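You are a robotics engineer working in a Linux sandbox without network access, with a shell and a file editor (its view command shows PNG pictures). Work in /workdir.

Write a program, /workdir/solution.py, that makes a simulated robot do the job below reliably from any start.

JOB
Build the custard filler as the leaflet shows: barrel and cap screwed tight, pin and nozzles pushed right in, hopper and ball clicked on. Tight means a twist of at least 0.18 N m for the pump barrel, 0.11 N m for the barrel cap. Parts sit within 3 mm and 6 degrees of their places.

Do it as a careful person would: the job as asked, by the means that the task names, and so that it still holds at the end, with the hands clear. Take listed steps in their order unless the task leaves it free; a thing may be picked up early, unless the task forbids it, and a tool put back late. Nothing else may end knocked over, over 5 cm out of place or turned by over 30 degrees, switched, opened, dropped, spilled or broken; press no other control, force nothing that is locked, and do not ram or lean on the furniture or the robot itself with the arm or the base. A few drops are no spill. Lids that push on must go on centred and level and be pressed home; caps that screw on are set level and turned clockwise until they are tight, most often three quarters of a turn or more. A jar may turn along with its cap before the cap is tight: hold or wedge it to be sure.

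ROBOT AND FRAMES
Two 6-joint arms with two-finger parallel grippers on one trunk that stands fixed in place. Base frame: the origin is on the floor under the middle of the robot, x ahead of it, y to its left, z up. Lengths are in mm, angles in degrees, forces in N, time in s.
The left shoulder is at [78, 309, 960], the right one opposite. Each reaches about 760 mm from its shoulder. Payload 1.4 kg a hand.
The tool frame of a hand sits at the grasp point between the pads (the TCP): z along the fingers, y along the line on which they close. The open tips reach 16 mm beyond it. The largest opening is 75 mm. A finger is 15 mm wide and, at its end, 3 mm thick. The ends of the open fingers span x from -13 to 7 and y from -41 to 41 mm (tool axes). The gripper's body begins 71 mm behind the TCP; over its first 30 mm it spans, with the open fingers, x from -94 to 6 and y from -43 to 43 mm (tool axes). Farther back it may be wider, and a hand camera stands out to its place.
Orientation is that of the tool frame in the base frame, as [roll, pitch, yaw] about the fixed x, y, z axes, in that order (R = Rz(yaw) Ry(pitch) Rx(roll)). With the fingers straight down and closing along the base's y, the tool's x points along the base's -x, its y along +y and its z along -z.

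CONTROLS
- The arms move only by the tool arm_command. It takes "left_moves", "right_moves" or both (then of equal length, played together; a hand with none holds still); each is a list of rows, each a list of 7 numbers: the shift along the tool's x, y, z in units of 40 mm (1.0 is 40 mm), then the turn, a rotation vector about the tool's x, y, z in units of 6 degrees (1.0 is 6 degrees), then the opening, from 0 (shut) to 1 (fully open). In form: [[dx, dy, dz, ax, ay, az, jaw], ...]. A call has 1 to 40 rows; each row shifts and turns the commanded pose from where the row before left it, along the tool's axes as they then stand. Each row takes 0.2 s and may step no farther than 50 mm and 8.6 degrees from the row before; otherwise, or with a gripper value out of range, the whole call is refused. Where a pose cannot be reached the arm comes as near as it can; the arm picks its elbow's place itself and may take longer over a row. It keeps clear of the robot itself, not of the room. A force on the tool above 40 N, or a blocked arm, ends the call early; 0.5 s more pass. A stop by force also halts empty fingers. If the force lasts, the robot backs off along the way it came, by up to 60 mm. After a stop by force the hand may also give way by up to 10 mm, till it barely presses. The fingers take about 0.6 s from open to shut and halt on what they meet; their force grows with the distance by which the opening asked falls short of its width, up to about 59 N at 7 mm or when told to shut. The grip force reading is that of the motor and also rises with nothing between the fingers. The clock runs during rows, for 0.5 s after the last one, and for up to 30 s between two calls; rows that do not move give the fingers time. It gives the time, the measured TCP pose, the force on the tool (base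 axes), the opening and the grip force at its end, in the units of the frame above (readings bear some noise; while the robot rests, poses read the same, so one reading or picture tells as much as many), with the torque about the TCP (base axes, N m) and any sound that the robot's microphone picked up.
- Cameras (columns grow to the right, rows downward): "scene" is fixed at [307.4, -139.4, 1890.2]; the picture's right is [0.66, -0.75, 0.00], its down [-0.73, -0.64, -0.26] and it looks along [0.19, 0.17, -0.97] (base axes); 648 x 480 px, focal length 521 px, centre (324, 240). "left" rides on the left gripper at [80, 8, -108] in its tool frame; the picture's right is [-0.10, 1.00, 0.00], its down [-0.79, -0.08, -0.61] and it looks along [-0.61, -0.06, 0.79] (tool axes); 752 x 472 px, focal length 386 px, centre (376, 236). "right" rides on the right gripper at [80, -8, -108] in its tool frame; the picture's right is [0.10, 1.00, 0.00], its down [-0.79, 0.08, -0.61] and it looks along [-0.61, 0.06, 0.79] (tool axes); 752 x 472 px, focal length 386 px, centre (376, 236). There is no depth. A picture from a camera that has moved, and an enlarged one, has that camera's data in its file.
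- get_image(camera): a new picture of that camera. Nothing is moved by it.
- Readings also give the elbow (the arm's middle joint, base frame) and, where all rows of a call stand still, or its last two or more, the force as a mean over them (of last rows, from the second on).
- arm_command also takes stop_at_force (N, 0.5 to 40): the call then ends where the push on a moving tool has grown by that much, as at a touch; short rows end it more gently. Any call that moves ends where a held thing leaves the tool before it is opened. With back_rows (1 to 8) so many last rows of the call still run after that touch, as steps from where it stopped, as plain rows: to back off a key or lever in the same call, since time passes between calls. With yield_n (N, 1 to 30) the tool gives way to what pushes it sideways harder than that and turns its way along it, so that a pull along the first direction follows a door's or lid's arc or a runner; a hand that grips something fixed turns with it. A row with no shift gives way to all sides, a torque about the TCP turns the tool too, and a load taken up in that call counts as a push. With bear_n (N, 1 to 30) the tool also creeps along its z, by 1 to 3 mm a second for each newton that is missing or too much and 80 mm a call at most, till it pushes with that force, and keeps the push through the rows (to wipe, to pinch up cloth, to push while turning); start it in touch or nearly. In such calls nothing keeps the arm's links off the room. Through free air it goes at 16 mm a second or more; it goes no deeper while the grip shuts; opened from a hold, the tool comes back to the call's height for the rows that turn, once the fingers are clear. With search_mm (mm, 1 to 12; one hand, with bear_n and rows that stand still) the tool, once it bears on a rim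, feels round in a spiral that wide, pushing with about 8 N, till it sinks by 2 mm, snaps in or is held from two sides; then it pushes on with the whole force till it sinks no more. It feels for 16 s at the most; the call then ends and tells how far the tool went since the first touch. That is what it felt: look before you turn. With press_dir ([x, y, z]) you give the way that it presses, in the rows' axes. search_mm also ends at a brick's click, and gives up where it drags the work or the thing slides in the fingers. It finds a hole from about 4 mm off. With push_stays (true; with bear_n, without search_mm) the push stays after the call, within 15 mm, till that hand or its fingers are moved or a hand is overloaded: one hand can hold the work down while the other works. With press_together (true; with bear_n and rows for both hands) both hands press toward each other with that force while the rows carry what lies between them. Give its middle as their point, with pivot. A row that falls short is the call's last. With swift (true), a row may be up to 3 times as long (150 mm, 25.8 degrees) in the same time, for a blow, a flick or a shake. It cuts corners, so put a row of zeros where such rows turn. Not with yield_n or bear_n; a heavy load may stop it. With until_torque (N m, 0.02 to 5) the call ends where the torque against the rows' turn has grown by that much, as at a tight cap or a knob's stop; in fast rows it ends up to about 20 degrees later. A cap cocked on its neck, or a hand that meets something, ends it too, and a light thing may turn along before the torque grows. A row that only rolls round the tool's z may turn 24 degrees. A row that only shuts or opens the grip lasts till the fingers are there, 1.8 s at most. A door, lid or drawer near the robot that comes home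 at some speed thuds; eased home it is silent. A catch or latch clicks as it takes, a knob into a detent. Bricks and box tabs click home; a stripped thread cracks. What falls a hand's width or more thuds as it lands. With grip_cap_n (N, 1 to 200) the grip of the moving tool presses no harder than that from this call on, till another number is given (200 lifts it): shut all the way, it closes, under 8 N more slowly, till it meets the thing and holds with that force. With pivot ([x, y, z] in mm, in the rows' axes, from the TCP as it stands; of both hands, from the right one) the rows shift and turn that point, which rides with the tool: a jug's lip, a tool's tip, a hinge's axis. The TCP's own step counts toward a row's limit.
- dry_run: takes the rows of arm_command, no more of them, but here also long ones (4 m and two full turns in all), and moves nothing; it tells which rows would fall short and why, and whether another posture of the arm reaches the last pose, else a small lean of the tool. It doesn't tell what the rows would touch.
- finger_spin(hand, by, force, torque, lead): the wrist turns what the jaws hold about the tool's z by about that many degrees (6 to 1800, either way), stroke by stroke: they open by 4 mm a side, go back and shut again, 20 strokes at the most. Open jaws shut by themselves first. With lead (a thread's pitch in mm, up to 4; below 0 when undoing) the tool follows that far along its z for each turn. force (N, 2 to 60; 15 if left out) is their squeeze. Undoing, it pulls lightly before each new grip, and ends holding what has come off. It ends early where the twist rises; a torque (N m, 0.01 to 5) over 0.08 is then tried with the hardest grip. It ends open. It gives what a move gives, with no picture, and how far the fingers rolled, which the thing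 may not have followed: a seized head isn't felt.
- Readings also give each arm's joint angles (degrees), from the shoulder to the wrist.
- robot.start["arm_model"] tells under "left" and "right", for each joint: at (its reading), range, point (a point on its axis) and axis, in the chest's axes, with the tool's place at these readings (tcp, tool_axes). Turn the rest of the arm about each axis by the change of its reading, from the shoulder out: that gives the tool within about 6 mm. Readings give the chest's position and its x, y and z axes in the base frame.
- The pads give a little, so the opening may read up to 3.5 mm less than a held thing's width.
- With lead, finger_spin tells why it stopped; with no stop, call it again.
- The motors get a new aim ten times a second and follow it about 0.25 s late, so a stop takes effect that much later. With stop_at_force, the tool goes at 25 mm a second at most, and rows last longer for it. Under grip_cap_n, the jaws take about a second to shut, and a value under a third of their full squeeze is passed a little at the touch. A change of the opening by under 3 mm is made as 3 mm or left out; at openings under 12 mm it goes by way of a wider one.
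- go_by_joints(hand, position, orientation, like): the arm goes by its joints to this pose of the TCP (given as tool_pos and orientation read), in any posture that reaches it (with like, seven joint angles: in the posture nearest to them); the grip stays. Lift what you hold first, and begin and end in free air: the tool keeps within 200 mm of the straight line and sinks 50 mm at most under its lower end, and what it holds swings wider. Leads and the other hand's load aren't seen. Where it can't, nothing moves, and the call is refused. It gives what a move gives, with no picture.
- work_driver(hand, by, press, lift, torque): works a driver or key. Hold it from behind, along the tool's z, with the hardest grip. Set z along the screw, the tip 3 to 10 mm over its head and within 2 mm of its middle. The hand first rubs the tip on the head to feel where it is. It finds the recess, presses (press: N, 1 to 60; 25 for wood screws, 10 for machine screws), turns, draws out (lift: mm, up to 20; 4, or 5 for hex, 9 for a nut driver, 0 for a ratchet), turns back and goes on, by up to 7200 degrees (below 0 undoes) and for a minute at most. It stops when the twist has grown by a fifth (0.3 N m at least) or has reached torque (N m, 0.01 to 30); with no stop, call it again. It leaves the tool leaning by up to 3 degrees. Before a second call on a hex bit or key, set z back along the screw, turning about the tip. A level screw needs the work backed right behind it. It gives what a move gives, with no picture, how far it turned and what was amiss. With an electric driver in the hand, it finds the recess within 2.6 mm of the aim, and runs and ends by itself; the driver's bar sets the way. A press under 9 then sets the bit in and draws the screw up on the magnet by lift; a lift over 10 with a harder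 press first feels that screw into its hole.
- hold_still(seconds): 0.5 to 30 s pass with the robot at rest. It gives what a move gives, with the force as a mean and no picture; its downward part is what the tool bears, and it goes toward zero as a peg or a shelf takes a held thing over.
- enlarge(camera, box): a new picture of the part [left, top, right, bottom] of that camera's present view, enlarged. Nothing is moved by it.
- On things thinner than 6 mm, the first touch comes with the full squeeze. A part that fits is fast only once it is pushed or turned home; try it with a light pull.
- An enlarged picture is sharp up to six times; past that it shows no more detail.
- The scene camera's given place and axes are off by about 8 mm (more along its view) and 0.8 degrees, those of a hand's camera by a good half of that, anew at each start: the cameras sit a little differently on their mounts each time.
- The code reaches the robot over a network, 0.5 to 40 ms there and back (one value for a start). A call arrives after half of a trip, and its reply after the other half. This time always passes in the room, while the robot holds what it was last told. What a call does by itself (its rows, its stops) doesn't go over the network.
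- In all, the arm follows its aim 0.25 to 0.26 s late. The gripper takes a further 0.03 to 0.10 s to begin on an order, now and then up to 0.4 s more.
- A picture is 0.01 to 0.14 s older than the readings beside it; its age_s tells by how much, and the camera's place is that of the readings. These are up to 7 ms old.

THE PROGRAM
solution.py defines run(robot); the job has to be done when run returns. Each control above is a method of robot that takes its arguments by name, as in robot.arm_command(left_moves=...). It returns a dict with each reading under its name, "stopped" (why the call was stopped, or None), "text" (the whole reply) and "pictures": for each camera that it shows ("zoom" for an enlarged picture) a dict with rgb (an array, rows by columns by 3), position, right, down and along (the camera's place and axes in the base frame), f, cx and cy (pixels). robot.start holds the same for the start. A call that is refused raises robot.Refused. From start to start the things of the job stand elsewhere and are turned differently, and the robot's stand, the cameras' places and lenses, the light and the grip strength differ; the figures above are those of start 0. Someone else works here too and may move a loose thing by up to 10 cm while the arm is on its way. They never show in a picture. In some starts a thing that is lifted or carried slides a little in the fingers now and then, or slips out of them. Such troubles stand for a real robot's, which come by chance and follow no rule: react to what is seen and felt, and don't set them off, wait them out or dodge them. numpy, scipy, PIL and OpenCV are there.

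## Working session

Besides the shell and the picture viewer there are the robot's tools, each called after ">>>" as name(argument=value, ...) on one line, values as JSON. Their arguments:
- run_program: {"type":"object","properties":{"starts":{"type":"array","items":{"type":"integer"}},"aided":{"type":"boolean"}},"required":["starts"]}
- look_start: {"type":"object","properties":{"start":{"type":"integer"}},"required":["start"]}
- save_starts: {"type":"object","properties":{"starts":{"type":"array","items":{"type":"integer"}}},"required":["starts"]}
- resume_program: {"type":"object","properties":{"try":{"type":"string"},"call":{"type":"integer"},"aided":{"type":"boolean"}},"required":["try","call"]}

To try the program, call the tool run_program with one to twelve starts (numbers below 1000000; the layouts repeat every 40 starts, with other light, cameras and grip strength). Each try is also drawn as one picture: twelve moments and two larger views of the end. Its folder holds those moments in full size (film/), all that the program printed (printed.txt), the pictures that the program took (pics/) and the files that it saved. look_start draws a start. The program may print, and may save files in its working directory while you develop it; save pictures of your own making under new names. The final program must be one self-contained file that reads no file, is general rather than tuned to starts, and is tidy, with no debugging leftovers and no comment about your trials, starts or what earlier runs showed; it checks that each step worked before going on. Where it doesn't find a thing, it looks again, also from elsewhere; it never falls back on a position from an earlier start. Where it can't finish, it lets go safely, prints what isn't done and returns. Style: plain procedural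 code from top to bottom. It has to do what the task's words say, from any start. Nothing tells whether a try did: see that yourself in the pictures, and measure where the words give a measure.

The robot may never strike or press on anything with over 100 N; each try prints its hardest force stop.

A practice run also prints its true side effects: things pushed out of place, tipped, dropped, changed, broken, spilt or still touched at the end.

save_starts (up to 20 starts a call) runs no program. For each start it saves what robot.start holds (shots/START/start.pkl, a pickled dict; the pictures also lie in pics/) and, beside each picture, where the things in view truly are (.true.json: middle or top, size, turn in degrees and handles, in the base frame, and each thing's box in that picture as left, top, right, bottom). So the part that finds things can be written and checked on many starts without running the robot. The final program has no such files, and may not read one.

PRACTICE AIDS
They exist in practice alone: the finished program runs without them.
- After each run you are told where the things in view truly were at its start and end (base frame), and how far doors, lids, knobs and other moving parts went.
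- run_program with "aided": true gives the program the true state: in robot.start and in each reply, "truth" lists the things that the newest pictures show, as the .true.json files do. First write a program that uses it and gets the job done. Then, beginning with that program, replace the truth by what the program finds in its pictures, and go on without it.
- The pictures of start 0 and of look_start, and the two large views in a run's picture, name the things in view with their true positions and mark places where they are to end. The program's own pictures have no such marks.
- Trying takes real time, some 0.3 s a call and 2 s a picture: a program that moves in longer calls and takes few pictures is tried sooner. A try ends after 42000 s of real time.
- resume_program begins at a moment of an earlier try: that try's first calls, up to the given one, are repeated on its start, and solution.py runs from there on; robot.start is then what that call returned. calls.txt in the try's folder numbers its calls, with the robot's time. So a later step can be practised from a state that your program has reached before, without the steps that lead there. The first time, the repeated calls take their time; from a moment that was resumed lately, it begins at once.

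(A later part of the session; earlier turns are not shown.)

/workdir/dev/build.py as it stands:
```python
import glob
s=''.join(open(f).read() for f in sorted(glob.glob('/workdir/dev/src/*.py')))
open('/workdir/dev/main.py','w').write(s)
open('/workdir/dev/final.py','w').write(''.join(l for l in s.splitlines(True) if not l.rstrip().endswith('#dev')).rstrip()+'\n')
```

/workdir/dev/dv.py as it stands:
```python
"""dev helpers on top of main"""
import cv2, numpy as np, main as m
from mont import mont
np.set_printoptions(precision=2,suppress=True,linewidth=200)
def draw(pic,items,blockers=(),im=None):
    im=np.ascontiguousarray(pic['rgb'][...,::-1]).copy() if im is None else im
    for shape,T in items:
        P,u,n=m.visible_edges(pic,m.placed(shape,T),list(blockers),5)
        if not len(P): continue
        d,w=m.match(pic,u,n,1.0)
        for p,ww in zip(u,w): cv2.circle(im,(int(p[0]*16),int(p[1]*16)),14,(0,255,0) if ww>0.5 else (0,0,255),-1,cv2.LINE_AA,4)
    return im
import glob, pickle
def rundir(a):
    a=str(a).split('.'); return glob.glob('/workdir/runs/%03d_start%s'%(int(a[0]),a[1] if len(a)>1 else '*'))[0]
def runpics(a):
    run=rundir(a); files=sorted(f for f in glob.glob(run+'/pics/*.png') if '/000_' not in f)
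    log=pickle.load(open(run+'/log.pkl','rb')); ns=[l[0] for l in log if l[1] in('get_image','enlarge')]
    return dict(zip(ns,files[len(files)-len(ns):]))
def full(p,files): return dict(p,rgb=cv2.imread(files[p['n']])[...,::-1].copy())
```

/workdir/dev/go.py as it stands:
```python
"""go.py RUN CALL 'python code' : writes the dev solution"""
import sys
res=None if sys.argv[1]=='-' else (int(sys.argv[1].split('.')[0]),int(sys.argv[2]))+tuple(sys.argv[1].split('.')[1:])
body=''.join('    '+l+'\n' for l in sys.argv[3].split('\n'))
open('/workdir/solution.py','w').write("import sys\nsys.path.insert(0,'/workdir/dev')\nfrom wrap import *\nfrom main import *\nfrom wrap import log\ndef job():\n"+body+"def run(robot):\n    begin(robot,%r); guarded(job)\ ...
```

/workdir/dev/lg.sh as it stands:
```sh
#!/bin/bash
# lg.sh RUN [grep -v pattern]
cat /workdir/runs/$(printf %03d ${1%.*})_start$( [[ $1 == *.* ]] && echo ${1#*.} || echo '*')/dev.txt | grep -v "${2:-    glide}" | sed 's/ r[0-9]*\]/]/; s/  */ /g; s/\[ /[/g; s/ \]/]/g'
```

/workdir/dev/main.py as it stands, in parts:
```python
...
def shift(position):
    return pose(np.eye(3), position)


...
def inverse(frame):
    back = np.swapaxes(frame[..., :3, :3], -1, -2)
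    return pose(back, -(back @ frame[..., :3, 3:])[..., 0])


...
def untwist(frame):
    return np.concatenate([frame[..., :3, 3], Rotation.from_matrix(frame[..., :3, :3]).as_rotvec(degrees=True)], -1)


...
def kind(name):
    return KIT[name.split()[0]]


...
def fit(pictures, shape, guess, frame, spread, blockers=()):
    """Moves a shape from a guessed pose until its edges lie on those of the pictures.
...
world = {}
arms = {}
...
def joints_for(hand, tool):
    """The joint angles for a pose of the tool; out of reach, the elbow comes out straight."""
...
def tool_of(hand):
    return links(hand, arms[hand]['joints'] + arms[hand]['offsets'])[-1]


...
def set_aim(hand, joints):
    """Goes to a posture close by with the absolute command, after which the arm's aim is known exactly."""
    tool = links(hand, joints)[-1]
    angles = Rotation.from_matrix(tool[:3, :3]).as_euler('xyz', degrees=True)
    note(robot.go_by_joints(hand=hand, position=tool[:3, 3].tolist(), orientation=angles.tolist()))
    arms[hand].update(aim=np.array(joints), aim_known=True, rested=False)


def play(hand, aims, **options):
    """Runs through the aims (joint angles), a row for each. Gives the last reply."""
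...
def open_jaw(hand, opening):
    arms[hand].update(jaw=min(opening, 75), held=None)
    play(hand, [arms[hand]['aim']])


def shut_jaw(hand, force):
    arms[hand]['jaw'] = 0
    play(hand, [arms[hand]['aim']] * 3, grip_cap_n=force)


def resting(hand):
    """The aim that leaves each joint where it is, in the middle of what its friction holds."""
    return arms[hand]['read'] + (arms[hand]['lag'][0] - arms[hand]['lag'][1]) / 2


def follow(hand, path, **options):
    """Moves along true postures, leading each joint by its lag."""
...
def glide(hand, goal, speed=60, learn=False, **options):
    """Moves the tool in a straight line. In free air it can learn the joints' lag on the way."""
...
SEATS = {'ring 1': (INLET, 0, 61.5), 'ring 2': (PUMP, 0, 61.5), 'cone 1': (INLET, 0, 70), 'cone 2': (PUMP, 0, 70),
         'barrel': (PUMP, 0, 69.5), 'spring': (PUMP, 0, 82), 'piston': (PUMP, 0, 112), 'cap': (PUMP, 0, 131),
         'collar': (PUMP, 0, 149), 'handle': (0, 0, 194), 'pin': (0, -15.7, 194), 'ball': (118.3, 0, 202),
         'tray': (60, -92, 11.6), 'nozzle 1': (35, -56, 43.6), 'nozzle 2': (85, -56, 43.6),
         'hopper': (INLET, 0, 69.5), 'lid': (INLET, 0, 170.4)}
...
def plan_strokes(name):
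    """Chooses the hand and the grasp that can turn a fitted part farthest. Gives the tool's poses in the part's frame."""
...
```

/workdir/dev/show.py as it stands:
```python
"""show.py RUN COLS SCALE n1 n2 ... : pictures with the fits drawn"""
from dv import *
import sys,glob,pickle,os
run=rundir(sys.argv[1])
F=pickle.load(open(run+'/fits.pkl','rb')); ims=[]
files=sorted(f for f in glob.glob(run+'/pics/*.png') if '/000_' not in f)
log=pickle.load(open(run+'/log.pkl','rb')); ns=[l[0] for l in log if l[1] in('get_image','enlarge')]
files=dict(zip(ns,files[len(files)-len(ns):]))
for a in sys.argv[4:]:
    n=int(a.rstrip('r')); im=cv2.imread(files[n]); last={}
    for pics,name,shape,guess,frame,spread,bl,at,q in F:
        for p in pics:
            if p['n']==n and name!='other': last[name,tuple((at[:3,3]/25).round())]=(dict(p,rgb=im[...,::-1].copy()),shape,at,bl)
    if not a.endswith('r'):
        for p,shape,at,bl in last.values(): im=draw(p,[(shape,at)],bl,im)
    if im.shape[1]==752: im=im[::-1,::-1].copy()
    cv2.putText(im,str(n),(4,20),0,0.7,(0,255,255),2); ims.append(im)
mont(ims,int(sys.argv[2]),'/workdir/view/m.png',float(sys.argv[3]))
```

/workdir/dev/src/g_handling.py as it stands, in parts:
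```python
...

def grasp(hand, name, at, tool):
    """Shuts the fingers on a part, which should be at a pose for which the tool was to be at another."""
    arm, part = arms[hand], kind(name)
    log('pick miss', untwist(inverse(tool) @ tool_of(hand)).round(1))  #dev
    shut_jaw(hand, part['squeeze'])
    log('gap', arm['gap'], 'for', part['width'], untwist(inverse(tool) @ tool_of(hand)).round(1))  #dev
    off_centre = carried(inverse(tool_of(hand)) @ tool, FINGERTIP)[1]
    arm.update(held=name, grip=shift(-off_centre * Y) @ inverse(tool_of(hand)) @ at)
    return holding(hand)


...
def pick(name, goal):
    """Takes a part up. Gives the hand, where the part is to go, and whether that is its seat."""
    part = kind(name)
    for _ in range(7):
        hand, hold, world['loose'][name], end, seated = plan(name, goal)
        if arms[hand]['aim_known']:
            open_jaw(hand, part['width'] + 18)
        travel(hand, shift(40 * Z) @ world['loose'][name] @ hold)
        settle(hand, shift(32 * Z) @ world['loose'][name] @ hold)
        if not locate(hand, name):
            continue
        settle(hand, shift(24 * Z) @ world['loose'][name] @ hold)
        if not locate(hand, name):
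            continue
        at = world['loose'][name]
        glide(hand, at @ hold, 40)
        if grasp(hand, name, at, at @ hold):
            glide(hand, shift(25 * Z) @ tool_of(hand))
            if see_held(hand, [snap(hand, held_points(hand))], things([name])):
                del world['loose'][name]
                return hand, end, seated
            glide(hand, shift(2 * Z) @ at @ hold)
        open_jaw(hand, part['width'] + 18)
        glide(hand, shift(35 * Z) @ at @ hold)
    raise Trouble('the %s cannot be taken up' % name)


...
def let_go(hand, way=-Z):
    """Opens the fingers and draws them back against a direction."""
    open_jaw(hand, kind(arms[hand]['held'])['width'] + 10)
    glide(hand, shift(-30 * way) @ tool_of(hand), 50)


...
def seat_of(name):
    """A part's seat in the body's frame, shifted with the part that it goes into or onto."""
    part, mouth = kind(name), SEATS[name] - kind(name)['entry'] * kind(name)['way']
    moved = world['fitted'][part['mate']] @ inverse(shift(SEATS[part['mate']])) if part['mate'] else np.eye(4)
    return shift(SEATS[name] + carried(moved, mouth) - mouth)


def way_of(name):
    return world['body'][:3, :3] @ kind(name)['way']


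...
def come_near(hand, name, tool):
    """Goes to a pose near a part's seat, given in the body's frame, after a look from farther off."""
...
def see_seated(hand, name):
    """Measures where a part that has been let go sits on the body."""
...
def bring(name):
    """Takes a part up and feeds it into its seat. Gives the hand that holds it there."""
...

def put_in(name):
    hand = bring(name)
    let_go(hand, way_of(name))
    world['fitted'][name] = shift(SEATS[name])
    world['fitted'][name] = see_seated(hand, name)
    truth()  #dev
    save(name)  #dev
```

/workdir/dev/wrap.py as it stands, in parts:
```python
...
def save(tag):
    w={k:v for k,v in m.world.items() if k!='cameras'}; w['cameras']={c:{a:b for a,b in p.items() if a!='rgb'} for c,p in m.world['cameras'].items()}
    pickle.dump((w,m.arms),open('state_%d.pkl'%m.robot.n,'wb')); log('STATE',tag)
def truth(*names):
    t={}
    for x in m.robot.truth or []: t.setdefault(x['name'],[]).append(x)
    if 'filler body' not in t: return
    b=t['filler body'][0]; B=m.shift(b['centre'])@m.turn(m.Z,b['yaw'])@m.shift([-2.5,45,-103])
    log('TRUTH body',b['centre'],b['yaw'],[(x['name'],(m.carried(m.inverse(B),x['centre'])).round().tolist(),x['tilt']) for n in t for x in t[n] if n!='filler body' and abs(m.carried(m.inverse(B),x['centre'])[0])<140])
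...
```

```bash
cd /workdir/dev
python3 - <<'EOF'
p='src/g_handling.py'; s=open(p).read()
i=s.index('def put_in(name):')
s=s[:i]+'''def stroke(hand, name, holds, squeeze):
    """Grips a fitted part at the first hold, turns it through the others and lets go. Gives the twist at the end."""
    arm = arms[hand]
    at = world['body'] @ shift(seat_of(name)[:3, 3] * [1, 1, 0] + world['fitted'][name][2, 3] * Z)
    glide(hand, at @ holds[0], 40)
    if not grasp(hand, name, at, at @ holds[0], squeeze):
        open_jaw(hand, kind(name)['width'] + 16)
        return 0
    follow(hand, joints_for(hand, shift(-3 * Z) @ at @ holds[1:]))
    twist = arm['torque'][2] + np.cross(tool_of(hand)[:3, 3] - at[:3, 3], arm['force'])[2] / 1000
    log('stroke', squeeze, len(holds), 'twist %.2f' % twist, untwist(inverse(at @ holds[-1]) @ tool_of(hand)).round(1), arm['force'], arm['torque'])  #dev
    if arm['aim_known']:
        play(hand, [resting(hand)])
    else:
        set_aim(hand, arm['read'])
    open_jaw(hand, kind(name)['width'] + 16)
    follow(hand, joints_for(hand, at @ holds[::-1]))
    return twist


def screw(name):
    """Turns a part down its thread in long strokes with a grip that slips at the end, then tight in short firm ones."""
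    part, (hand, holds) = kind(name), plan_strokes(name)
    middle = holds[len(holds) // 2 - 2:][:4]
    open_jaw(hand, part['width'] + 16)
    come_near(hand, name, world['fitted'][name] @ shift(20 * Z) @ holds[len(holds) // 2])
    follow(hand, joints_for(hand, world['body'] @ world['fitted'][name] @ shift(5 * Z) @ holds[len(holds) // 2::-1]))
    last, firm = np.inf, 0
    for _ in range(40):
        world['fitted'][name] = see_seated(hand, name)
        height = world['fitted'][name][2, 3] - SEATS[name][2]
        if firm >= 2:
            break
        if height < 0.5 or height > last - 0.003 * len(holds):
            firm = firm + 1 if stroke(hand, name, middle, 34) > part['tight'] + 0.13 else 0
            last = height if firm else np.inf
        else:
            stroke(hand, name, holds, 14)
            last = height
    glide(hand, shift(30 * Z) @ tool_of(hand))


def put_in(name):
    hand = bring(name)
    let_go(hand, way_of(name))
    world['fitted'][name] = shift(SEATS[name])
    world['fitted'][name] = see_seated(hand, name)
    if kind(name)['tight']:
        save('set ' + name)  #dev
        screw(name)
    truth()  #dev
    save(name)  #dev
'''
s=s.replace('''def grasp(hand, name, at, tool):''','''def grasp(hand, name, at, tool, squeeze):''').replace("shut_jaw(hand, part['squeeze'])","shut_jaw(hand, squeeze)").replace("if grasp(hand, name, at, at @ hold):","if grasp(hand, name, at, at @ hold, part['squeeze']):")
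open(p,'w').write(s)
EOF
python3 build.py
python3 go.py 21 226 "
name='barrel'
let_go('left')
world['fitted'][name]=shift(SEATS[name])
world['fitted'][name]=see_seated('left',name)
screw(name)
truth(); save(name)
put_in('spring')
put_in('piston')
"
```

```text
(no output)
```

>>> resume_program(try="021_start0", call=226, aided=true)

```text
start 0: the program ran to its end; ended at 542 s after 184 calls; force stops 0; side effects: none; picture: runs/029_start0/film.png
truly, at the start (base frame, mm): filler body middle [510.0, 40.0, 855.0], turned -91.0 degrees; valve cone middle [428.0, 288.0, 764.0], turned -91.0 degrees; seal ring middle [429.0, 448.0, 763.0], turned -91.0 degrees; valve cone middle [427.0, 228.0, 764.0], turned -91.0 degrees; seal ring middle [428.0, 363.0, 763.0], turned -91.0 degrees; return spring middle [558.0, -153.0, 767.0], turned -91.0 degrees; piston middle [517.0, 258.0, 788.0], turned -91.0 degrees; dose collar middle [558.0, -223.0, 759.0], turned -91.0 degrees; pump handle middle [642.0, -334.0, 776.0], turned -91.0 degrees; pivot pin middle [460.0, -307.0, 772.0], turned -91.0 degrees; drip catcher middle [643.0, -184.0, 761.0], turned -91.0 degrees; filling nozzle middle [458.0, -162.0, 772.0], turned -91.0 degrees; filling nozzle middle [458.0, -232.0, 772.0], turned -91.0 degrees; hopper top middle [628.0, 276.0, 767.0], turned -91.0 degrees; pump barrel middle [519.0, 438.0, 789.0], turned -91.0 degrees; barrel cap middle [518.0, 348.0, 761.0], turned -91.0 degrees
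truly, at the end (base frame, mm): filler body middle [510.0, 40.0, 855.0], turned -91.0 degrees; valve cone middle [553.0, -27.0, 834.0], turned -27.0 degrees; seal ring middle [554.0, -28.0, 818.0], turned -153.0 degrees; valve cone middle [556.0, 122.0, 834.0], turned -97.0 degrees; seal ring middle [556.0, 122.0, 818.0], turned -163.0 degrees; return spring middle [553.0, -29.0, 849.0], turned -74.0 degrees; piston middle [554.0, -27.0, 900.0], turned -96.0 degrees; dose collar middle [558.0, -223.0, 759.0], turned -91.0 degrees; pump handle middle [642.0, -334.0, 776.0], turned -91.0 degrees; pivot pin middle [460.0, -306.0, 772.0], turned -91.0 degrees; drip catcher middle [643.0, -184.0, 761.0], turned -91.0 degrees; filling nozzle middle [458.0, -162.0, 772.0], turned -91.0 degrees; filling nozzle middle [458.0, -232.0, 772.0], turned -91.0 degrees; hopper top middle [628.0, 277.0, 767.0], turned -91.0 degrees; pump barrel middle [555.0, -28.0, 859.0], turned -111.0 degrees; barrel cap middle [518.0, 348.0, 761.0], turned -91.0 degrees
```

```bash
cd /workdir/dev; ./lg.sh 29 "    glide\|look barrel\|fit barrel\|fit body\|trim"
```

```text
[231 291s] SEATED barrel 0.48 [-0.4 4.6 3.4 2.1 0.5 -0.]
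[242 309s] SEATED barrel 0.59 [-1.4 -0.2 6.1 -0.2 0.9 -0.]
[243 311s] pick miss [-5.4 -1.1 -3.7 0.5 0. -0.3]
[244 313s] gap 42.4 for 44 [-6. -0.6 -2.7 0. -0.2 -0.]
[245 318s] stroke 14 19 twist 0.08 [-5.3 -0.8 -1.5 0.2 -0.8 0.] [-3.7 -4.3 0.4] [0.07 -0.12 0.03]
[251 325s] SEATED barrel 0.59 [-1.3 -0.1 5.2 -0.1 0.9 -0.]
[252 326s] pick miss [-1.4 -0.8 -1. 0.1 -0. -0.2]
[253 329s] gap 43.4 for 44 [0.1 -0.3 0.3 -0. -0.1 -0.2]
[254 333s] stroke 14 19 twist 0.08 [0.2 -0.8 1.1 -0.2 -0.3 -0.4] [0.4 -1.7 -0.6] [-0.19 0.09 0.06]
[260 340s] SEATED barrel 0.6 [-1.3 -0.2 4.4 -0.1 0.9 -0.]
[261 342s] pick miss [5.1 1.4 2.2 -0.2 0.3 0.5]
[262 344s] gap 43.4 for 44 [3.4 -0.1 1.3 0. 0.2 0.1]
[263 348s] stroke 14 19 twist 0.06 [3.6 -0.8 2.6 -0.1 0.4 -0.3] [-1.4 -2.6 -0.4] [0. 0.02 0.03]
[269 356s] SEATED barrel 0.62 [-1.9 -0.4 3.3 -0.2 1. -0.]
[270 357s] pick miss [-4.4 -1.3 -2.9 0.2 0.1 -0.4]
[271 359s] gap 42.6 for 44 [-2.4 -0.5 -1.8 -0. 0.2 -0.5]
[272 364s] stroke 14 19 twist 0.13 [-1.5 -0.2 -0.9 0. -0.1 -0.1] [-3.2 -3.5 0.4] [0.08 -0.13 0.08]
[278 371s] SEATED barrel 0.61 [-1.4 -0.1 2.5 -0.1 1. -0.]
[279 372s] pick miss [2.6 -0.2 1. 0. 0.1 0.1]
[280 374s] gap 43.7 for 44 [2.5 -0.3 1.2 0. 0.1 0.2]
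[281 379s] stroke 14 19 twist 0.06 [2.2 -0.8 2. -0. 0.3 -0.1] [-2.1 -2.9 -0.8] [-0.03 0.06 0.02]
[287 386s] SEATED barrel 0.61 [-1.1 -0.1 1.6 -0. 0.6 -0.]
[288 387s] pick miss [-1.6 0.7 -2.3 -0.1 0.2 0.1]
[289 390s] gap 42.4 for 44 [-1.5 -0.2 -1.9 0. 0.1 -0.]
[290 394s] stroke 14 19 twist 0.06 [-1.6 -1.1 -0.2 0. -0.1 -0.2] [-2.7 -3.3 -0.6] [0.05 -0.05 0.02]
[296 402s] SEATED barrel 0.62 [-1.2 -0.2 0.9 -0.2 0.9 -0.]
[297 403s] pick miss [-1.1 -1.8 -0.5 0.2 0. -0.1]
[298 406s] gap 43.4 for 44 [1.9 0.3 1. -0.1 0.1 -0.]
[299 410s] stroke 14 19 twist 0.39 [2. -1.2 1.6 -0.7 0.5 -0.8] [-3.3 -4.7 -0.2] [0.21 -0.05 0.33]
[305 417s] SEATED barrel 0.65 [-0.8 -0.1 -0. 0.3 -0.4 -0.]
[306 422s] pick miss [3.3 -0.2 0.7 -0.2 0.7 0.]
[307 424s] gap 42.4 for 44 [2.6 -0.7 0.4 0.2 0.5 0.3]
[308 426s] stroke 34 4 twist 0.69 [0.2 -1.3 4. -1.4 -1.1 -1.2] [7.6 0.9 -1.3] [0.12 0.32 0.65]
[314 430s] SEATED barrel 0.72 [-1.7 0.9 -0.6 -0.1 -0.1 -0.]
[315 432s] pick miss [-2.8 -0.4 -1. 0.2 -0.5 -0.2]
[316 434s] gap 42.1 for 44 [-2.8 -0. -0.9 -0. -0.3 -0.1]
[317 435s] stroke 34 4 twist 0.64 [-6.6 -0.4 3.2 -1.8 -2.2 -2.] [5.5 -0.6 0.2] [0.13 0.27 0.62]
[323 439s] SEATED barrel 0.7 [-1.3 0.7 -0.5 -0.1 -0.4 -0.]
[324 441s] TRUTH body [510.0, 40.0, 855.0] -91.0 [('valve cone', [69.0, -1.0, 82.0], 0), ('valve cone', [-80.0, -0.0, 82.0], 0), ('seal ring', [70.0, 0.0, 66.0], 0), ('seal ring', [-80.0, -0.0, 66.0], 0), ('pump barrel', [70.0, 1.0, 107.0], 0)]
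[324 441s] STATE barrel
[324 441s] grasp spring right tilt 38 1.12 1.07
[330 449s] fit spring [330] q 0.53 d [4.1 2.2 0.8 0. 0. -0.]
[334 452s] fit spring [334] q 0.52 d [-0.8 -0.4 0.8 -0. 0.1 -0.]
[335 454s] pick miss [0.5 -0. -0. 0.1 0.2 0.1]
[336 456s] gap 30.4 for 32 [1.7 -0.1 1.1 0.1 0.2 0.]
[339 459s] fit spring [339] q 0.48 d [-0.3 0.2 -1.4 -0.1 2. 0.]
[339 459s] fit spring [339] q 0.48 d [-0.1 0.1 -1.7 -0.1 2. 0.1]
[339 459s] fit spring [339] q 0.46 d [-1.4 0.6 2.6 1.5 -4.7 -1.2]
[343 463s] fit spring [343] q 0.46 d [1.6 0.2 0.8 0.8 2.8 -0.7]
[343 463s] fit spring [343] q 0.51 d [2.7 -0.3 0.8 -0.2 -1.4 0.2]
[343 463s] fit spring [343] q 0.48 d [1.6 0.4 0.7 0.9 3.3 -0.9]
[343 463s] look spring [23. -40.9 102. 0.7 0.4 0.] [-1.2 2.1 -0.8]
[349 469s] fit spring [349] q 0.49 d [-0. 0.1 -0.1 -0. 0.3 0.]
[349 469s] fit spring [349] q 0.49 d [-0. 0.1 0.8 0.2 -2.6 -0.2]
[349 469s] fit spring [349] q 0.50 d [-0.6 0.1 0.7 0.1 0.1 -0.1]
[349 469s] look spring [0.2 -0.5 69.2 -0.7 -0.5 0.3] [-0.5 1.2 0.]
[354 476s] dip 0 [0.1 0.5 59.5 -1.2 -0.9 0.3] inside 59
[355 481s] rock [0.2 0.2 46.7 -0.7 -0.5 0.2]
[358 482s] fit spring [358] q 0.47 d [-0.3 -0. 0.3 -0.1 -0.4 0.1]
[358 482s] fit spring [358] q 0.47 d [-0.1 -0.6 0.4 -0.8 -1.4 0.6]
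[358 482s] fit spring [358] q 0.47 d [0.4 -0.6 -0.2 -0.8 -1.3 0.6]
[358 482s] look spring [-0.4 1.4 46.9 -0.2 -0.2 0.1] [-0.2 0.8 0.3]
[358 482s] STATE fed spring
[363 486s] look spring [-0.2 0.9 0.2]
[363 486s] fit spring [363] q 0.49 d [-0.3 0.4 -1.2 -3.4 4.1 -0.]
[363 486s] SEATED spring 0.49 [-1.2 -0.4 -0.9 -3.4 4.1 -0.]
[363 486s] TRUTH body [510.0, 40.0, 855.0] -91.0 [('valve cone', [69.0, -1.0, 82.0], 0), ('valve cone', [-80.0, -0.0, 82.0], 0), ('seal ring', [70.0, 0.0, 66.0], 0), ('seal ring', [-80.0, -0.0, 66.0], 0), ('return spring', [71.0, -1.0, 97.0], 0), ('pump barrel', [70.0, 1.0, 107.0], 0)]
[363 486s] STATE spring
[363 486s] grasp piston left tilt 54 1.15 1.1
[370 500s] fit piston [370] q 0.62 d [2.5 1.7 0.6 0.3 0. 0.]
[374 504s] fit piston [374] q 0.62 d [2.6 -0.5 -1.4 0.1 -0. -0.]
[375 505s] pick miss [0.4 1.2 -0.3 -0.1 -0. 0.2]
[376 507s] gap 11.2 for 12 [0.8 1.3 -0.1 -0.1 -0.1 0.4]
[379 510s] fit piston [379] q 0.65 d [-0.3 -0.1 -0.9 -0. 0.6 0.]
[383 515s] fit piston [383] q 0.64 d [0. -0. 0.1 -0.1 -0.2 0.1]
[383 515s] look piston [0.5 -47.7 74.7 -0.7 0.1 -1.2] [-2.2 -0.8 -0.8]
[389 520s] fit piston [389] q 0.63 d [-0. 0.1 -0. 0. 0.1 -0.]
[389 520s] look piston [-7.4 -4.5 39.5 -1.1 0.8 0.] [-2. 0.2 -1.1]
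[394 524s] fit piston [394] q 0.63 d [-0. -0.1 -0.1 -0.1 0.2 0.2]
[394 524s] look piston [-2.6 -1. 41.5 -0.2 -0.1 -0.] [-0.2 1.1 -0.1]
[399 531s] dip 0 [0.3 0.5 29.1 -0.8 0.2 -0.5] inside 29
[400 535s] rock [-0.4 0.1 17.2 -0.8 0.1 -0.2]
[403 536s] fit piston [403] q 0.64 d [-0.2 0. 0.2 0. 0.2 -0.]
[403 536s] look piston [-0.1 -0.6 17.5 -1.1 -0. -0.1] [-0.3 1.5 0.2]
[404 538s] feed 3.5 [0.7 -0.3 3.7 0.2 -0.2 -0.1] [4.1 -3. -0.4]
[405 539s] feed 1 [0.5 -0.3 0.9 0.2 -0.2 -0.1] [-0.6 0.2 -0.4]
[405 539s] STATE fed piston
[410 542s] look piston [-0.1 1.2 -0.]
[410 542s] fit piston [410] q 0.69 d [-0.3 -1.2 -0.4 -1.2 0.1 -0.]
[410 542s] SEATED piston 0.69 [-0.4 -1.7 -0.3 -1.2 0.1 -0.]
[410 542s] TRUTH body [510.0, 40.0, 855.0] -91.0 [('valve cone', [69.0, -1.0, 82.0], 0), ('valve cone', [-80.0, -0.0, 82.0], 0), ('seal ring', [-80.0, -0.0, 66.0], 0), ('return spring', [71.0, -1.0, 97.0], 0), ('piston', [69.0, 0.0, 148.0], 0), ('pump barrel', [70.0, 1.0, 107.0], 0)]
[410 542s] STATE piston
```

```bash
cd /workdir/dev; python3 - <<'EOF'
p='src/g_handling.py'; s=open(p).read()
s=s.replace("stroke(hand, name, middle, 34) > part['tight'] + 0.13","stroke(hand, name, middle, 125 * part['tight']) > part['tight'] + 0.13").replace("stroke(hand, name, holds, 14)","stroke(hand, name, holds, 75 * part['tight'])")
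open(p,'w').write(s)
EOF
python3 build.py
python3 go.py 29 410 "
put_in('cap')
put_in('collar')
"
```

```text
(no output)
```

>>> resume_program(try="029_start0", call=410, aided=true)

```text
start 0: the program ran to its end; ended at 918 s after 273 calls; force stops 0; side effects: none; picture: runs/030_start0/film.png
truly, at the start (base frame, mm): filler body middle [510.0, 40.0, 855.0], turned -91.0 degrees; valve cone middle [428.0, 288.0, 764.0], turned -91.0 degrees; seal ring middle [429.0, 448.0, 763.0], turned -91.0 degrees; valve cone middle [427.0, 228.0, 764.0], turned -91.0 degrees; seal ring middle [428.0, 363.0, 763.0], turned -91.0 degrees; return spring middle [558.0, -153.0, 767.0], turned -91.0 degrees; piston middle [517.0, 258.0, 788.0], turned -91.0 degrees; dose collar middle [558.0, -223.0, 759.0], turned -91.0 degrees; pump handle middle [642.0, -334.0, 776.0], turned -91.0 degrees; pivot pin middle [460.0, -307.0, 772.0], turned -91.0 degrees; drip catcher middle [643.0, -184.0, 761.0], turned -91.0 degrees; filling nozzle middle [458.0, -162.0, 772.0], turned -91.0 degrees; filling nozzle middle [458.0, -232.0, 772.0], turned -91.0 degrees; hopper top middle [628.0, 276.0, 767.0], turned -91.0 degrees; pump barrel middle [519.0, 438.0, 789.0], turned -91.0 degrees; barrel cap middle [518.0, 348.0, 761.0], turned -91.0 degrees
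truly, at the end (base frame, mm): filler body middle [510.0, 40.0, 855.0], turned -91.0 degrees; valve cone middle [554.0, -28.0, 834.0], turned -27.0 degrees; seal ring middle [554.0, -28.0, 818.0], turned -153.0 degrees; valve cone middle [556.0, 122.0, 834.0], turned -98.0 degrees; seal ring middle [556.0, 122.0, 818.0], turned -163.0 degrees; return spring middle [553.0, -28.0, 849.0], turned -70.0 degrees; piston middle [554.0, -28.0, 900.0], turned -100.0 degrees; dose collar middle [554.0, -27.0, 912.0], turned -89.0 degrees; pump handle middle [642.0, -334.0, 776.0], turned -91.0 degrees; pivot pin middle [460.0, -306.0, 772.0], turned -91.0 degrees; drip catcher middle [643.0, -184.0, 761.0], turned -91.0 degrees; filling nozzle middle [458.0, -162.0, 772.0], turned -91.0 degrees; filling nozzle middle [457.0, -232.0, 772.0], turned -91.0 degrees; hopper top middle [628.0, 277.0, 767.0], turned -91.0 degrees; pump barrel middle [554.0, -28.0, 859.0], turned -113.0 degrees; barrel cap middle [554.0, -28.0, 896.0], turned -102.0 degrees
```

```bash
cd /workdir/dev; ./lg.sh 30 "    glide\|fit body\|trim\|pick miss"
```

```text
[410 542s] grasp cap left tilt 46 0.8 0.49
[416 554s] fit cap [416] q 0.71 d [1.8 1.9 -0.1 0.1 0.5 -0.]
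[420 558s] fit cap [420] q 0.70 d [-0.5 -0.3 -0.2 0.1 0.3 -0.]
[422 562s] gap 55.1 for 55.5 [1.3 0.3 0.4 -0.3 -0.1 0.2]
[425 564s] fit cap [425] q 0.73 d [0.2 -0.1 -0.5 -0.1 -0.3 0.1]
[429 571s] fit piston [428, 429] q 0.72 d [-0.5 1.4 -0.4 0.4 -0.1 -0.]
[429 571s] fit cap [429] q 0.75 d [-0.1 -0.1 0.1 -0. 0. 0.]
[429 571s] look cap [0. -46.2 87.8 0.3 -0.4 -0.2] [-0.8 2.3 -0.8]
[435 576s] fit piston [434, 435] q 0.69 d [0.3 -0.2 0.1 -0.5 -0. -0.]
[435 576s] fit cap [435] q 0.73 d [0.1 -0. -0.1 0. 0.1 -0.]
[435 576s] look cap [-4.3 -1.2 44.3 -1.3 0.3 -0.1] [-0.6 2. -0.7]
[440 580s] fit piston [439, 440] q 0.72 d [-0.1 0.1 0.1 -0.1 -0.2 0.]
[440 580s] fit cap [440] q 0.72 d [-0. -0. 0. 0. -0. -0.]
[440 580s] look cap [-0.2 -3.3 49.9 -0.6 0.1 -0.2] [-0.6 2.1 -0.6]
[445 584s] fit piston [444, 445] q 0.70 d [-0. 0. -0. -0.3 0.1 -0.]
[445 584s] fit cap [445] q 0.72 d [-0.1 -0. 0. 0. -0. -0.]
[445 584s] look cap [0.9 -0.9 52.3 0.2 0. -0.1] [-0.7 2.2 -0.7]
[449 590s] dip 0 [-0.9 -1.5 43.9 -0. 0.7 0.1] inside 39
[450 594s] rock [-2.3 -9.1 33.7 -2.3 1.1 -0.7]
[453 595s] fit piston [452, 453] q 0.52 d [-1.4 -2.2 0.9 3. -2. 0.]
[453 595s] fit cap [453] q 0.70 d [0. 0. 0. -0. 0. 0.]
[453 595s] look cap [-1.4 -6.5 33.6 -1.9 1.1 -0.6] [-2. 0.1 0.3]
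[459 600s] fit piston [458, 459] q 0.69 d [2.3 0.9 -0.3 -0.8 1.8 -0.]
[459 600s] fit cap [459] q 0.72 d [0. 0. -0.1 0. -0. -0.]
[459 600s] look cap [-4.8 -2. 52.3 -0.4 0.4 -0.1] [0.3 1. 0.]
[464 604s] fit piston [463, 464] q 0.76 d [0.1 0.7 -0.7 -0.6 0.1 -0.]
[464 604s] fit cap [464] q 0.74 d [-0.1 -0. 0.1 -0. -0. 0.]
[464 604s] look cap [0.3 -0.8 61.6 0.4 -0.5 0.1] [0.4 1.6 -0.7]
[466 607s] dip 0 [-1. -1. 40.1 -0.8 0.9 0.3] inside 39
[467 612s] rock [-3.4 -9.2 20.2 -2.9 1.6 -0.5]
[470 613s] fit piston [469, 470] q 0.35 d [-1.4 -0.3 0.6 2.1 0.4 0.]
[470 613s] fit cap [470] q 0.68 d [-0.2 -0. 0.2 -0.1 -0. 0.1]
[470 613s] look cap [-3.9 -8.7 19.6 -2.6 1.6 -0.4] [0.4 1.6 -0.7]
[476 618s] fit piston [475, 476] q 0.73 d [-0.2 0.7 -0.1 -0.4 0.2 -0.]
[476 618s] fit cap [476] q 0.73 d [0.2 -0. -0.3 0.1 -0. -0.1]
[476 618s] look cap [0.9 0.8 55. 0.2 -0.2 -0.1] [0.2 2.3 -0.7]
[481 625s] dip 1.2 [-0.3 0.6 40.6 -0.8 0.9 -0.] inside 39
[482 630s] rock [-3.9 -9.1 20.3 -3.2 1.8 -0.7]
[485 631s] fit piston [484, 485] q 0.37 d [-2.1 -1. 1. 1.9 -1. 0.]
[485 631s] fit cap [485] q 0.67 d [-0.2 -0. 0.2 -0.1 -0. 0.1]
[485 631s] look cap [-4.3 -8.2 20.6 -3.1 1.6 -0.6] [0.2 2.3 -0.7]
[491 636s] fit piston [490, 491] q 0.69 d [-0.7 -1.1 0. -0.3 -0.1 0.]
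[491 636s] fit cap [491] q 0.73 d [0.2 0. -0.3 0.1 0. -0.1]
[491 636s] look cap [2.2 -0.5 56.2 -0.2 -0.1 -0.] [-0.5 1.2 -0.7]
[497 645s] dip -1.2 [-0.7 -1.9 36.5 -1. 1.1 0.2] inside 39
[500 646s] fit piston [499, 500] q 0.66 d [0.3 -0.6 0.7 -0.6 0.2 -0.]
[500 646s] fit cap [500] q 0.73 d [0.1 0. -0.1 -0. 0. 0.]
[500 646s] look cap [-0.5 -2. 36.8 -0.8 1.2 0.2] [-0.2 0.6 -0.1]
[501 648s] feed 22.8 [0.5 -0.7 22.3 -0.3 -0.2 -0.1] [2.6 -3.1 1.]
[502 649s] feed 8.3 [0.5 1.3 12.9 0.4 -0.3 0.1] [0.8 -2.3 4.3]
[503 654s] rock [-0.1 -0.5 9.8 -0.1 -0.1 -0.1]
[504 655s] feed -1 [-0.6 0.8 9.6 0.8 -0.3 0.3] [-1.2 -1. 6.5]
[505 660s] rock [-0.5 0.1 9.3 0.4 -0.2 0.2]
[505 660s] STATE fed cap
[510 663s] fit piston [509, 510] q 0.51 d [-0.3 0.8 0.4 0.4 0.1 -0.]
[510 663s] look cap [-0.5 1.4 0.4]
[510 663s] fit cap [510] q 0.62 d [0.3 0.5 9.8 -0.4 -0.2 -0.]
[510 663s] SEATED cap 0.62 [0.4 0.4 9.8 -0.4 -0.2 -0.]
[510 663s] STATE set cap
[516 675s] fit piston [515, 516] q 0.61 d [-0.2 -1.7 -0.4 0. -1.1 -0.]
[516 675s] look cap [-0.7 -0.3 0.1]
[521 681s] fit piston [520, 521] q 0.59 d [-0.4 -0.2 0.1 1.1 -0.2 0.]
[521 681s] look cap [-1.1 -0.5 0.2]
[521 681s] fit cap [521] q 0.59 d [2.5 0.8 9.3 -0.5 -1.4 0.]
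[521 681s] SEATED cap 0.59 [2.7 0.7 9.3 -0.5 -1.4 0.]
[523 685s] gap 54.1 for 55.5 [0.6 -0.1 -0.6 0.4 0.3 -0.1]
[524 688s] stroke 8.25 16 twist 0.11 [0.5 -2.4 3.1 0.4 -0.2 0.2] [-1.9 -3.5 0.1] [0.13 -0.07 0.08]
[530 695s] fit piston [529, 530] q 0.60 d [-1. 0.2 0.4 -0.2 0.1 -0.]
[530 695s] look cap [-2. -0.3 0.6]
[530 695s] fit cap [530] q 0.68 d [-0.2 1.2 9.2 0.1 -0.1 -0.]
[530 695s] SEATED cap 0.68 [-0.2 1.2 9.1 0.1 -0.1 -0.]
[532 702s] gap 54.6 for 55.5 [1.4 -1.7 -0.5 0.7 0.4 0.3]
[533 704s] stroke 13.75 4 twist 0.05 [1.2 -2.2 0.2 0.5 0.1 0.1] [1.3 0.5 1.1] [0.03 -0.03 0.04]
[539 708s] fit piston [538, 539] q 0.60 d [1.8 -0.1 -0.5 -0.6 0.3 -0.]
[539 708s] look cap [-0.2 -0.5 0.1]
[539 708s] fit cap [539] q 0.60 d [1.7 -0.4 8.8 -0.6 0.9 0.]
[539 708s] SEATED cap 0.6 [1.6 -0.5 8.9 -0.6 0.9 0.]
[541 715s] gap 55.4 for 55.5 [-0.3 1. -1.7 -0.5 0.2 -0.]
[542 719s] stroke 8.25 16 twist 0.06 [0.1 -1.8 0.5 0.7 -0.2 0.5] [-3.2 -4.6 -0.1] [0.13 -0.02 0.01]
[548 726s] fit piston [547, 548] q 0.62 d [-0.7 -0. 0.1 0.6 -0.1 -0.]
[548 726s] look cap [-0.9 -0.5 0.2]
[548 726s] fit cap [548] q 0.57 d [1. 0.5 8.3 0.1 0.3 0.]
[548 726s] SEATED cap 0.57 [0.9 0.5 8.3 0.1 0.3 0.]
[550 729s] gap 55.1 for 55.5 [3.4 -0.6 1.2 -0.1 0.2 0.2]
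[551 733s] stroke 8.25 16 twist 0.09 [3.2 -2.6 4.9 0.1 0.1 0.4] [-1. -2. -0.3] [0.09 -0.01 0.07]
[557 740s] fit piston [556, 557] q 0.61 d [-0.4 0.3 0.2 0.1 -0.1 -0.]
[557 740s] look cap [-1.3 -0.2 0.4]
[557 740s] fit cap [557] q 0.60 d [1.7 0.8 7.5 0.1 0.1 0.]
[557 740s] SEATED cap 0.6 [1.7 0.9 7.5 0.1 0.1 0.]
[559 743s] gap 55.4 for 55.5 [0.4 -0.4 -0.8 0.1 0.2 -0.]
[560 747s] stroke 8.25 16 twist 0.10 [0.2 -2.2 2.5 0.1 -0.1 0.1] [-2.7 -2.5 0.3] [0.07 -0.03 0.08]
[566 754s] fit piston [565, 566] q 0.63 d [0.3 -0.1 -0.1 -0.1 0.1 -0.]
[566 754s] look cap [-1.1 -0.3 0.3]
[566 754s] fit cap [566] q 0.62 d [1. 0.3 6.8 0.1 0.2 0.]
[566 754s] SEATED cap 0.62 [0.9 0.3 6.8 0.1 0.2 0.]
[568 758s] gap 55.1 for 55.5 [1. -0.1 0.8 0.1 0.1 0.1]
[569 762s] stroke 8.25 16 twist 0.09 [0.9 -2.3 3.7 0. -0.6 0.1] [-0.5 -2.4 -0.4] [-0.03 -0.02 0.07]
[575 768s] fit piston [574, 575] q 0.62 d [-0.1 0. 0. 0. 0. -0.]
[575 768s] look cap [-1.1 -0.3 0.3]
[575 768s] fit cap [575] q 0.64 d [2.8 0.7 5.9 0.1 -0. 0.]
[575 768s] SEATED cap 0.64 [2.8 0.7 5.9 0.1 -0. 0.]
[577 772s] gap 55.1 for 55.5 [1.8 -0.1 0.7 -0. 0.1 0.1]
[578 776s] stroke 8.25 16 twist 0.07 [1. -2.4 3.6 0.3 -0.3 0.2] [-1.9 -2. 0.2] [0.01 0. 0.06]
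[584 783s] fit piston [583, 584] q 0.64 d [-1.4 -0. 0.7 -0.1 -0.2 -0.]
[584 783s] look cap [-2.5 -0.3 1.]
[584 783s] fit cap [584] q 0.66 d [1. 0.3 5.2 0.2 -0.3 0.]
[584 783s] SEATED cap 0.66 [1. 0.3 5.2 0.2 -0.3 0.]
[586 786s] gap 55.4 for 55.5 [1.1 -0.4 1.7 -0.2 -0.1 0.1]
[587 790s] stroke 8.25 16 twist 0.06 [0.1 -2.4 4.3 -0. -0.7 0.2] [-0.5 -2.2 -1.2] [-0.01 0. 0.04]
[593 797s] fit piston [592, 593] q 0.64 d [1.2 -0. -0.6 -0.2 0.2 -0.]
[593 797s] look cap [-1.3 -0.3 0.4]
[593 797s] fit cap [593] q 0.65 d [1. 0.2 4.4 0.1 -0.2 0.]
[593 797s] SEATED cap 0.65 [1. 0.2 4.4 0.1 -0.2 0.]
[595 801s] gap 55.4 for 55.5 [3.9 -0.6 1.9 -0.3 0.3 0.5]
[596 805s] stroke 8.25 16 twist 0.23 [4.8 -3. 2. -0.3 0.4 -0.6] [-1.6 -3.4 0.4] [0.05 0. 0.19]
[602 812s] fit piston [601, 602] q 0.63 d [0.3 -0.1 -0.1 0.1 0.1 0.]
[602 812s] look cap [-1. -0.4 0.3]
[602 812s] fit cap [602] q 0.68 d [-2. 1.4 4.1 -0.1 0.1 -0.]
[602 812s] SEATED cap 0.68 [-2. 1.4 4.1 -0.1 0.1 -0.]
[604 815s] gap 54.6 for 55.5 [-2.2 -0.8 -1.8 0.1 -0.2 -0.4]
[605 817s] STOPPED stopped in row 6 (right hand): the held thing left the tool; the commanded pose is now the measured one
[605 817s] stroke 8.25 16 twist 0.36 [-2.2 -11.7 6.5 -45.5 -0.9 -33.9] [0.7 -1.4 1.4] [-0.1 -0.14 0.34]
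[611 825s] fit piston [610, 611] q 0.64 d [-0.1 0. 0.1 0.1 -0.1 0.]
[611 825s] look cap [-1.1 -0.4 0.4]
[611 825s] fit cap [611] q 0.68 d [-0.6 1.2 3.9 0.1 -0. -0.]
[611 825s] SEATED cap 0.68 [-0.6 1.2 3.9 0.1 -0. -0.]
[613 832s] gap 55.1 for 55.5 [0.3 -2. -0.6 0.8 0. 0.2]
[614 833s] stroke 13.75 4 twist 0.31 [-0.8 -2.4 2.2 -0.7 -0.9 -1.2] [4.1 0.9 0.5] [-0.08 0.01 0.29]
[620 837s] fit piston [619, 620] q 0.58 d [1.1 -0. -0.4 -0.2 0.4 -0.]
[620 837s] look cap [0. -0.5 -0.]
[620 837s] fit cap [620] q 0.60 d [-0.7 0.7 3.8 -0.4 0.9 -0.]
[620 837s] SEATED cap 0.6 [-0.9 0.6 3.9 -0.4 0.9 -0.]
[622 845s] gap 54.3 for 55.5 [-0.5 0.9 -1.5 -0.3 0.1 0.2]
[623 847s] STOPPED stopped in row 7 (right hand): the held thing left the tool; the commanded pose is now the measured one
[623 847s] stroke 8.25 16 twist -0.00 [-1.5 -9.6 5.7 -44.5 -0.7 -32.3] [-0.8 -0.5 0.2] [0.08 0.03 0.]
[629 855s] fit piston [628, 629] q 0.63 d [-1.1 -0.1 0.3 0.2 -0.1 -0.]
[629 855s] look cap [-1. -0.5 0.3]
[629 855s] fit cap [629] q 0.73 d [-0.9 1.3 3.9 0.2 -0.1 -0.]
[629 855s] SEATED cap 0.73 [-0.9 1.3 3.9 0.2 -0.1 -0.]
[631 862s] gap 54.9 for 55.5 [0.7 -1.4 0.3 0.8 0.1 0.1]
[632 864s] stroke 13.75 4 twist 0.29 [-1.4 -2.4 3.4 0. -1.4 -1.] [1.5 0.8 0.1] [0.01 -0.06 0.28]
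[638 868s] fit piston [637, 638] q 0.58 d [1. 0. -0.3 -0.3 0.2 -0.]
[638 868s] look cap [0. -0.5 0.]
[638 868s] fit cap [638] q 0.62 d [-0.4 0.5 3.6 -0.9 0.2 -0.]
[638 868s] SEATED cap 0.62 [-0.5 0.4 3.6 -0.9 0.2 -0.]
[639 870s] TRUTH body [510.0, 40.0, 855.0] -91.0 [('valve cone', [70.0, 0.0, 82.0], 0), ('valve cone', [-80.0, -0.0, 82.0], 0), ('seal ring', [70.0, 0.0, 66.0], 0), ('seal ring', [-80.0, -0.0, 66.0], 0), ('return spring', [70.0, -1.0, 97.0], 0), ('piston', [69.0, 0.0, 148.0], 0), ('pump barrel', [70.0, 0.0, 107.0], 0), ('barrel cap', [70.0, 0.0, 144.0], 0)]
[639 870s] STATE cap
[639 870s] grasp collar right tilt 38 1.1 0.91
[645 879s] fit collar [645] q 0.70 d [1.7 1.1 0.6 -0.1 0.1 -0.]
[649 882s] fit collar [649] q 0.67 d [-0.1 0. 0.3 -0. 0.1 -0.]
[651 886s] gap 23.7 for 26 [2. 0.9 0.2 -0.2 0.3 -0.2]
[654 888s] fit collar [654] q 0.74 d [0.1 0.1 -0.4 -0.1 0. 0.1]
[658 893s] fit piston [657, 658] q 0.72 d [-0.4 0.1 -0. 0.2 0.2 -0.]
[658 893s] fit collar [658] q 0.77 d [-0.2 0. 0.3 -0. -0.1 0.]
[658 893s] look collar [14.8 -42.2 80. 0.2 -0.2 0.] [-0.4 -0.4 -0.1]
[664 898s] fit piston [663, 664] q 0.67 d [0. 0.2 0.1 0.1 -0.1 -0.]
[664 898s] fit collar [664] q 0.75 d [0. -0. -0.1 -0. 0. 0.]
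[664 898s] look collar [0.7 -1.1 41.4 -0.4 -0.4 0.] [-0.4 -0.2 0.]
[669 902s] fit piston [668, 669] q 0.69 d [-0.1 -0. -0.1 0.2 0.1 0.]
[669 902s] fit collar [669] q 0.75 d [-0. -0. 0. -0. -0. 0.]
[669 902s] look collar [0.5 -1.3 43. -0.5 -0.3 -0.1] [-0.5 -0.2 -0.1]
[672 907s] dip 0 [-0.9 1.1 34.6 -1. -0.7 -0.1] inside 32
[673 911s] rock [0.7 -1.4 18. -1.3 -0.9 0.1]
[676 912s] fit piston [675, 676] q 0.62 d [0.2 -0.1 0.2 1.6 0.1 0.]
[676 912s] fit collar [676] q 0.69 d [0.1 0. -0.1 -0. 0.1 0.]
[676 912s] look collar [0.7 -1.8 18.9 -1.3 -0.7 -0.1] [-0.3 -0.3 0.2]
[677 914s] feed 4.9 [-0.6 0.6 7. 0.2 -0. 0.2] [3.4 1.9 -0.7]
[678 915s] feed 2 [-1.1 1. 3.4 0.2 0.2 -0.1] [-0.6 -0.1 0.4]
[678 915s] STATE fed collar
[683 918s] fit piston [682, 683] q 0.63 d [0.2 0.3 -0.2 -1.3 -0. 0.]
[683 918s] look collar [-0.1 0.1 -0.1]
[683 918s] fit collar [683] q 0.75 d [-0.4 0.3 4.2 0. -0.1 -0.]
[683 918s] SEATED collar 0.75 [-0.4 0.3 4.2 0. -0.1 -0.]
[683 918s] TRUTH body [510.0, 40.0, 855.0] -91.0 [('valve cone', [70.0, 0.0, 82.0], 0), ('valve cone', [-80.0, -0.0, 82.0], 0), ('seal ring', [70.0, 0.0, 66.0], 0), ('seal ring', [-80.0, -0.0, 66.0], 0), ('return spring', [70.0, -1.0, 97.0], 0), ('piston', [70.0, 0.0, 148.0], 0), ('dose collar', [69.0, 0.0, 160.0], 0), ('pump barrel', [70.0, 0.0, 107.0], 0), ('barrel cap', [70.0, 0.0, 144.0], 0)]
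[683 918s] STATE collar
```

```bash
cd /workdir/dev; python3 show.py 30 3 0.62 445r 453r 464r 470r 485r 500r
```

```text
(no output)
```

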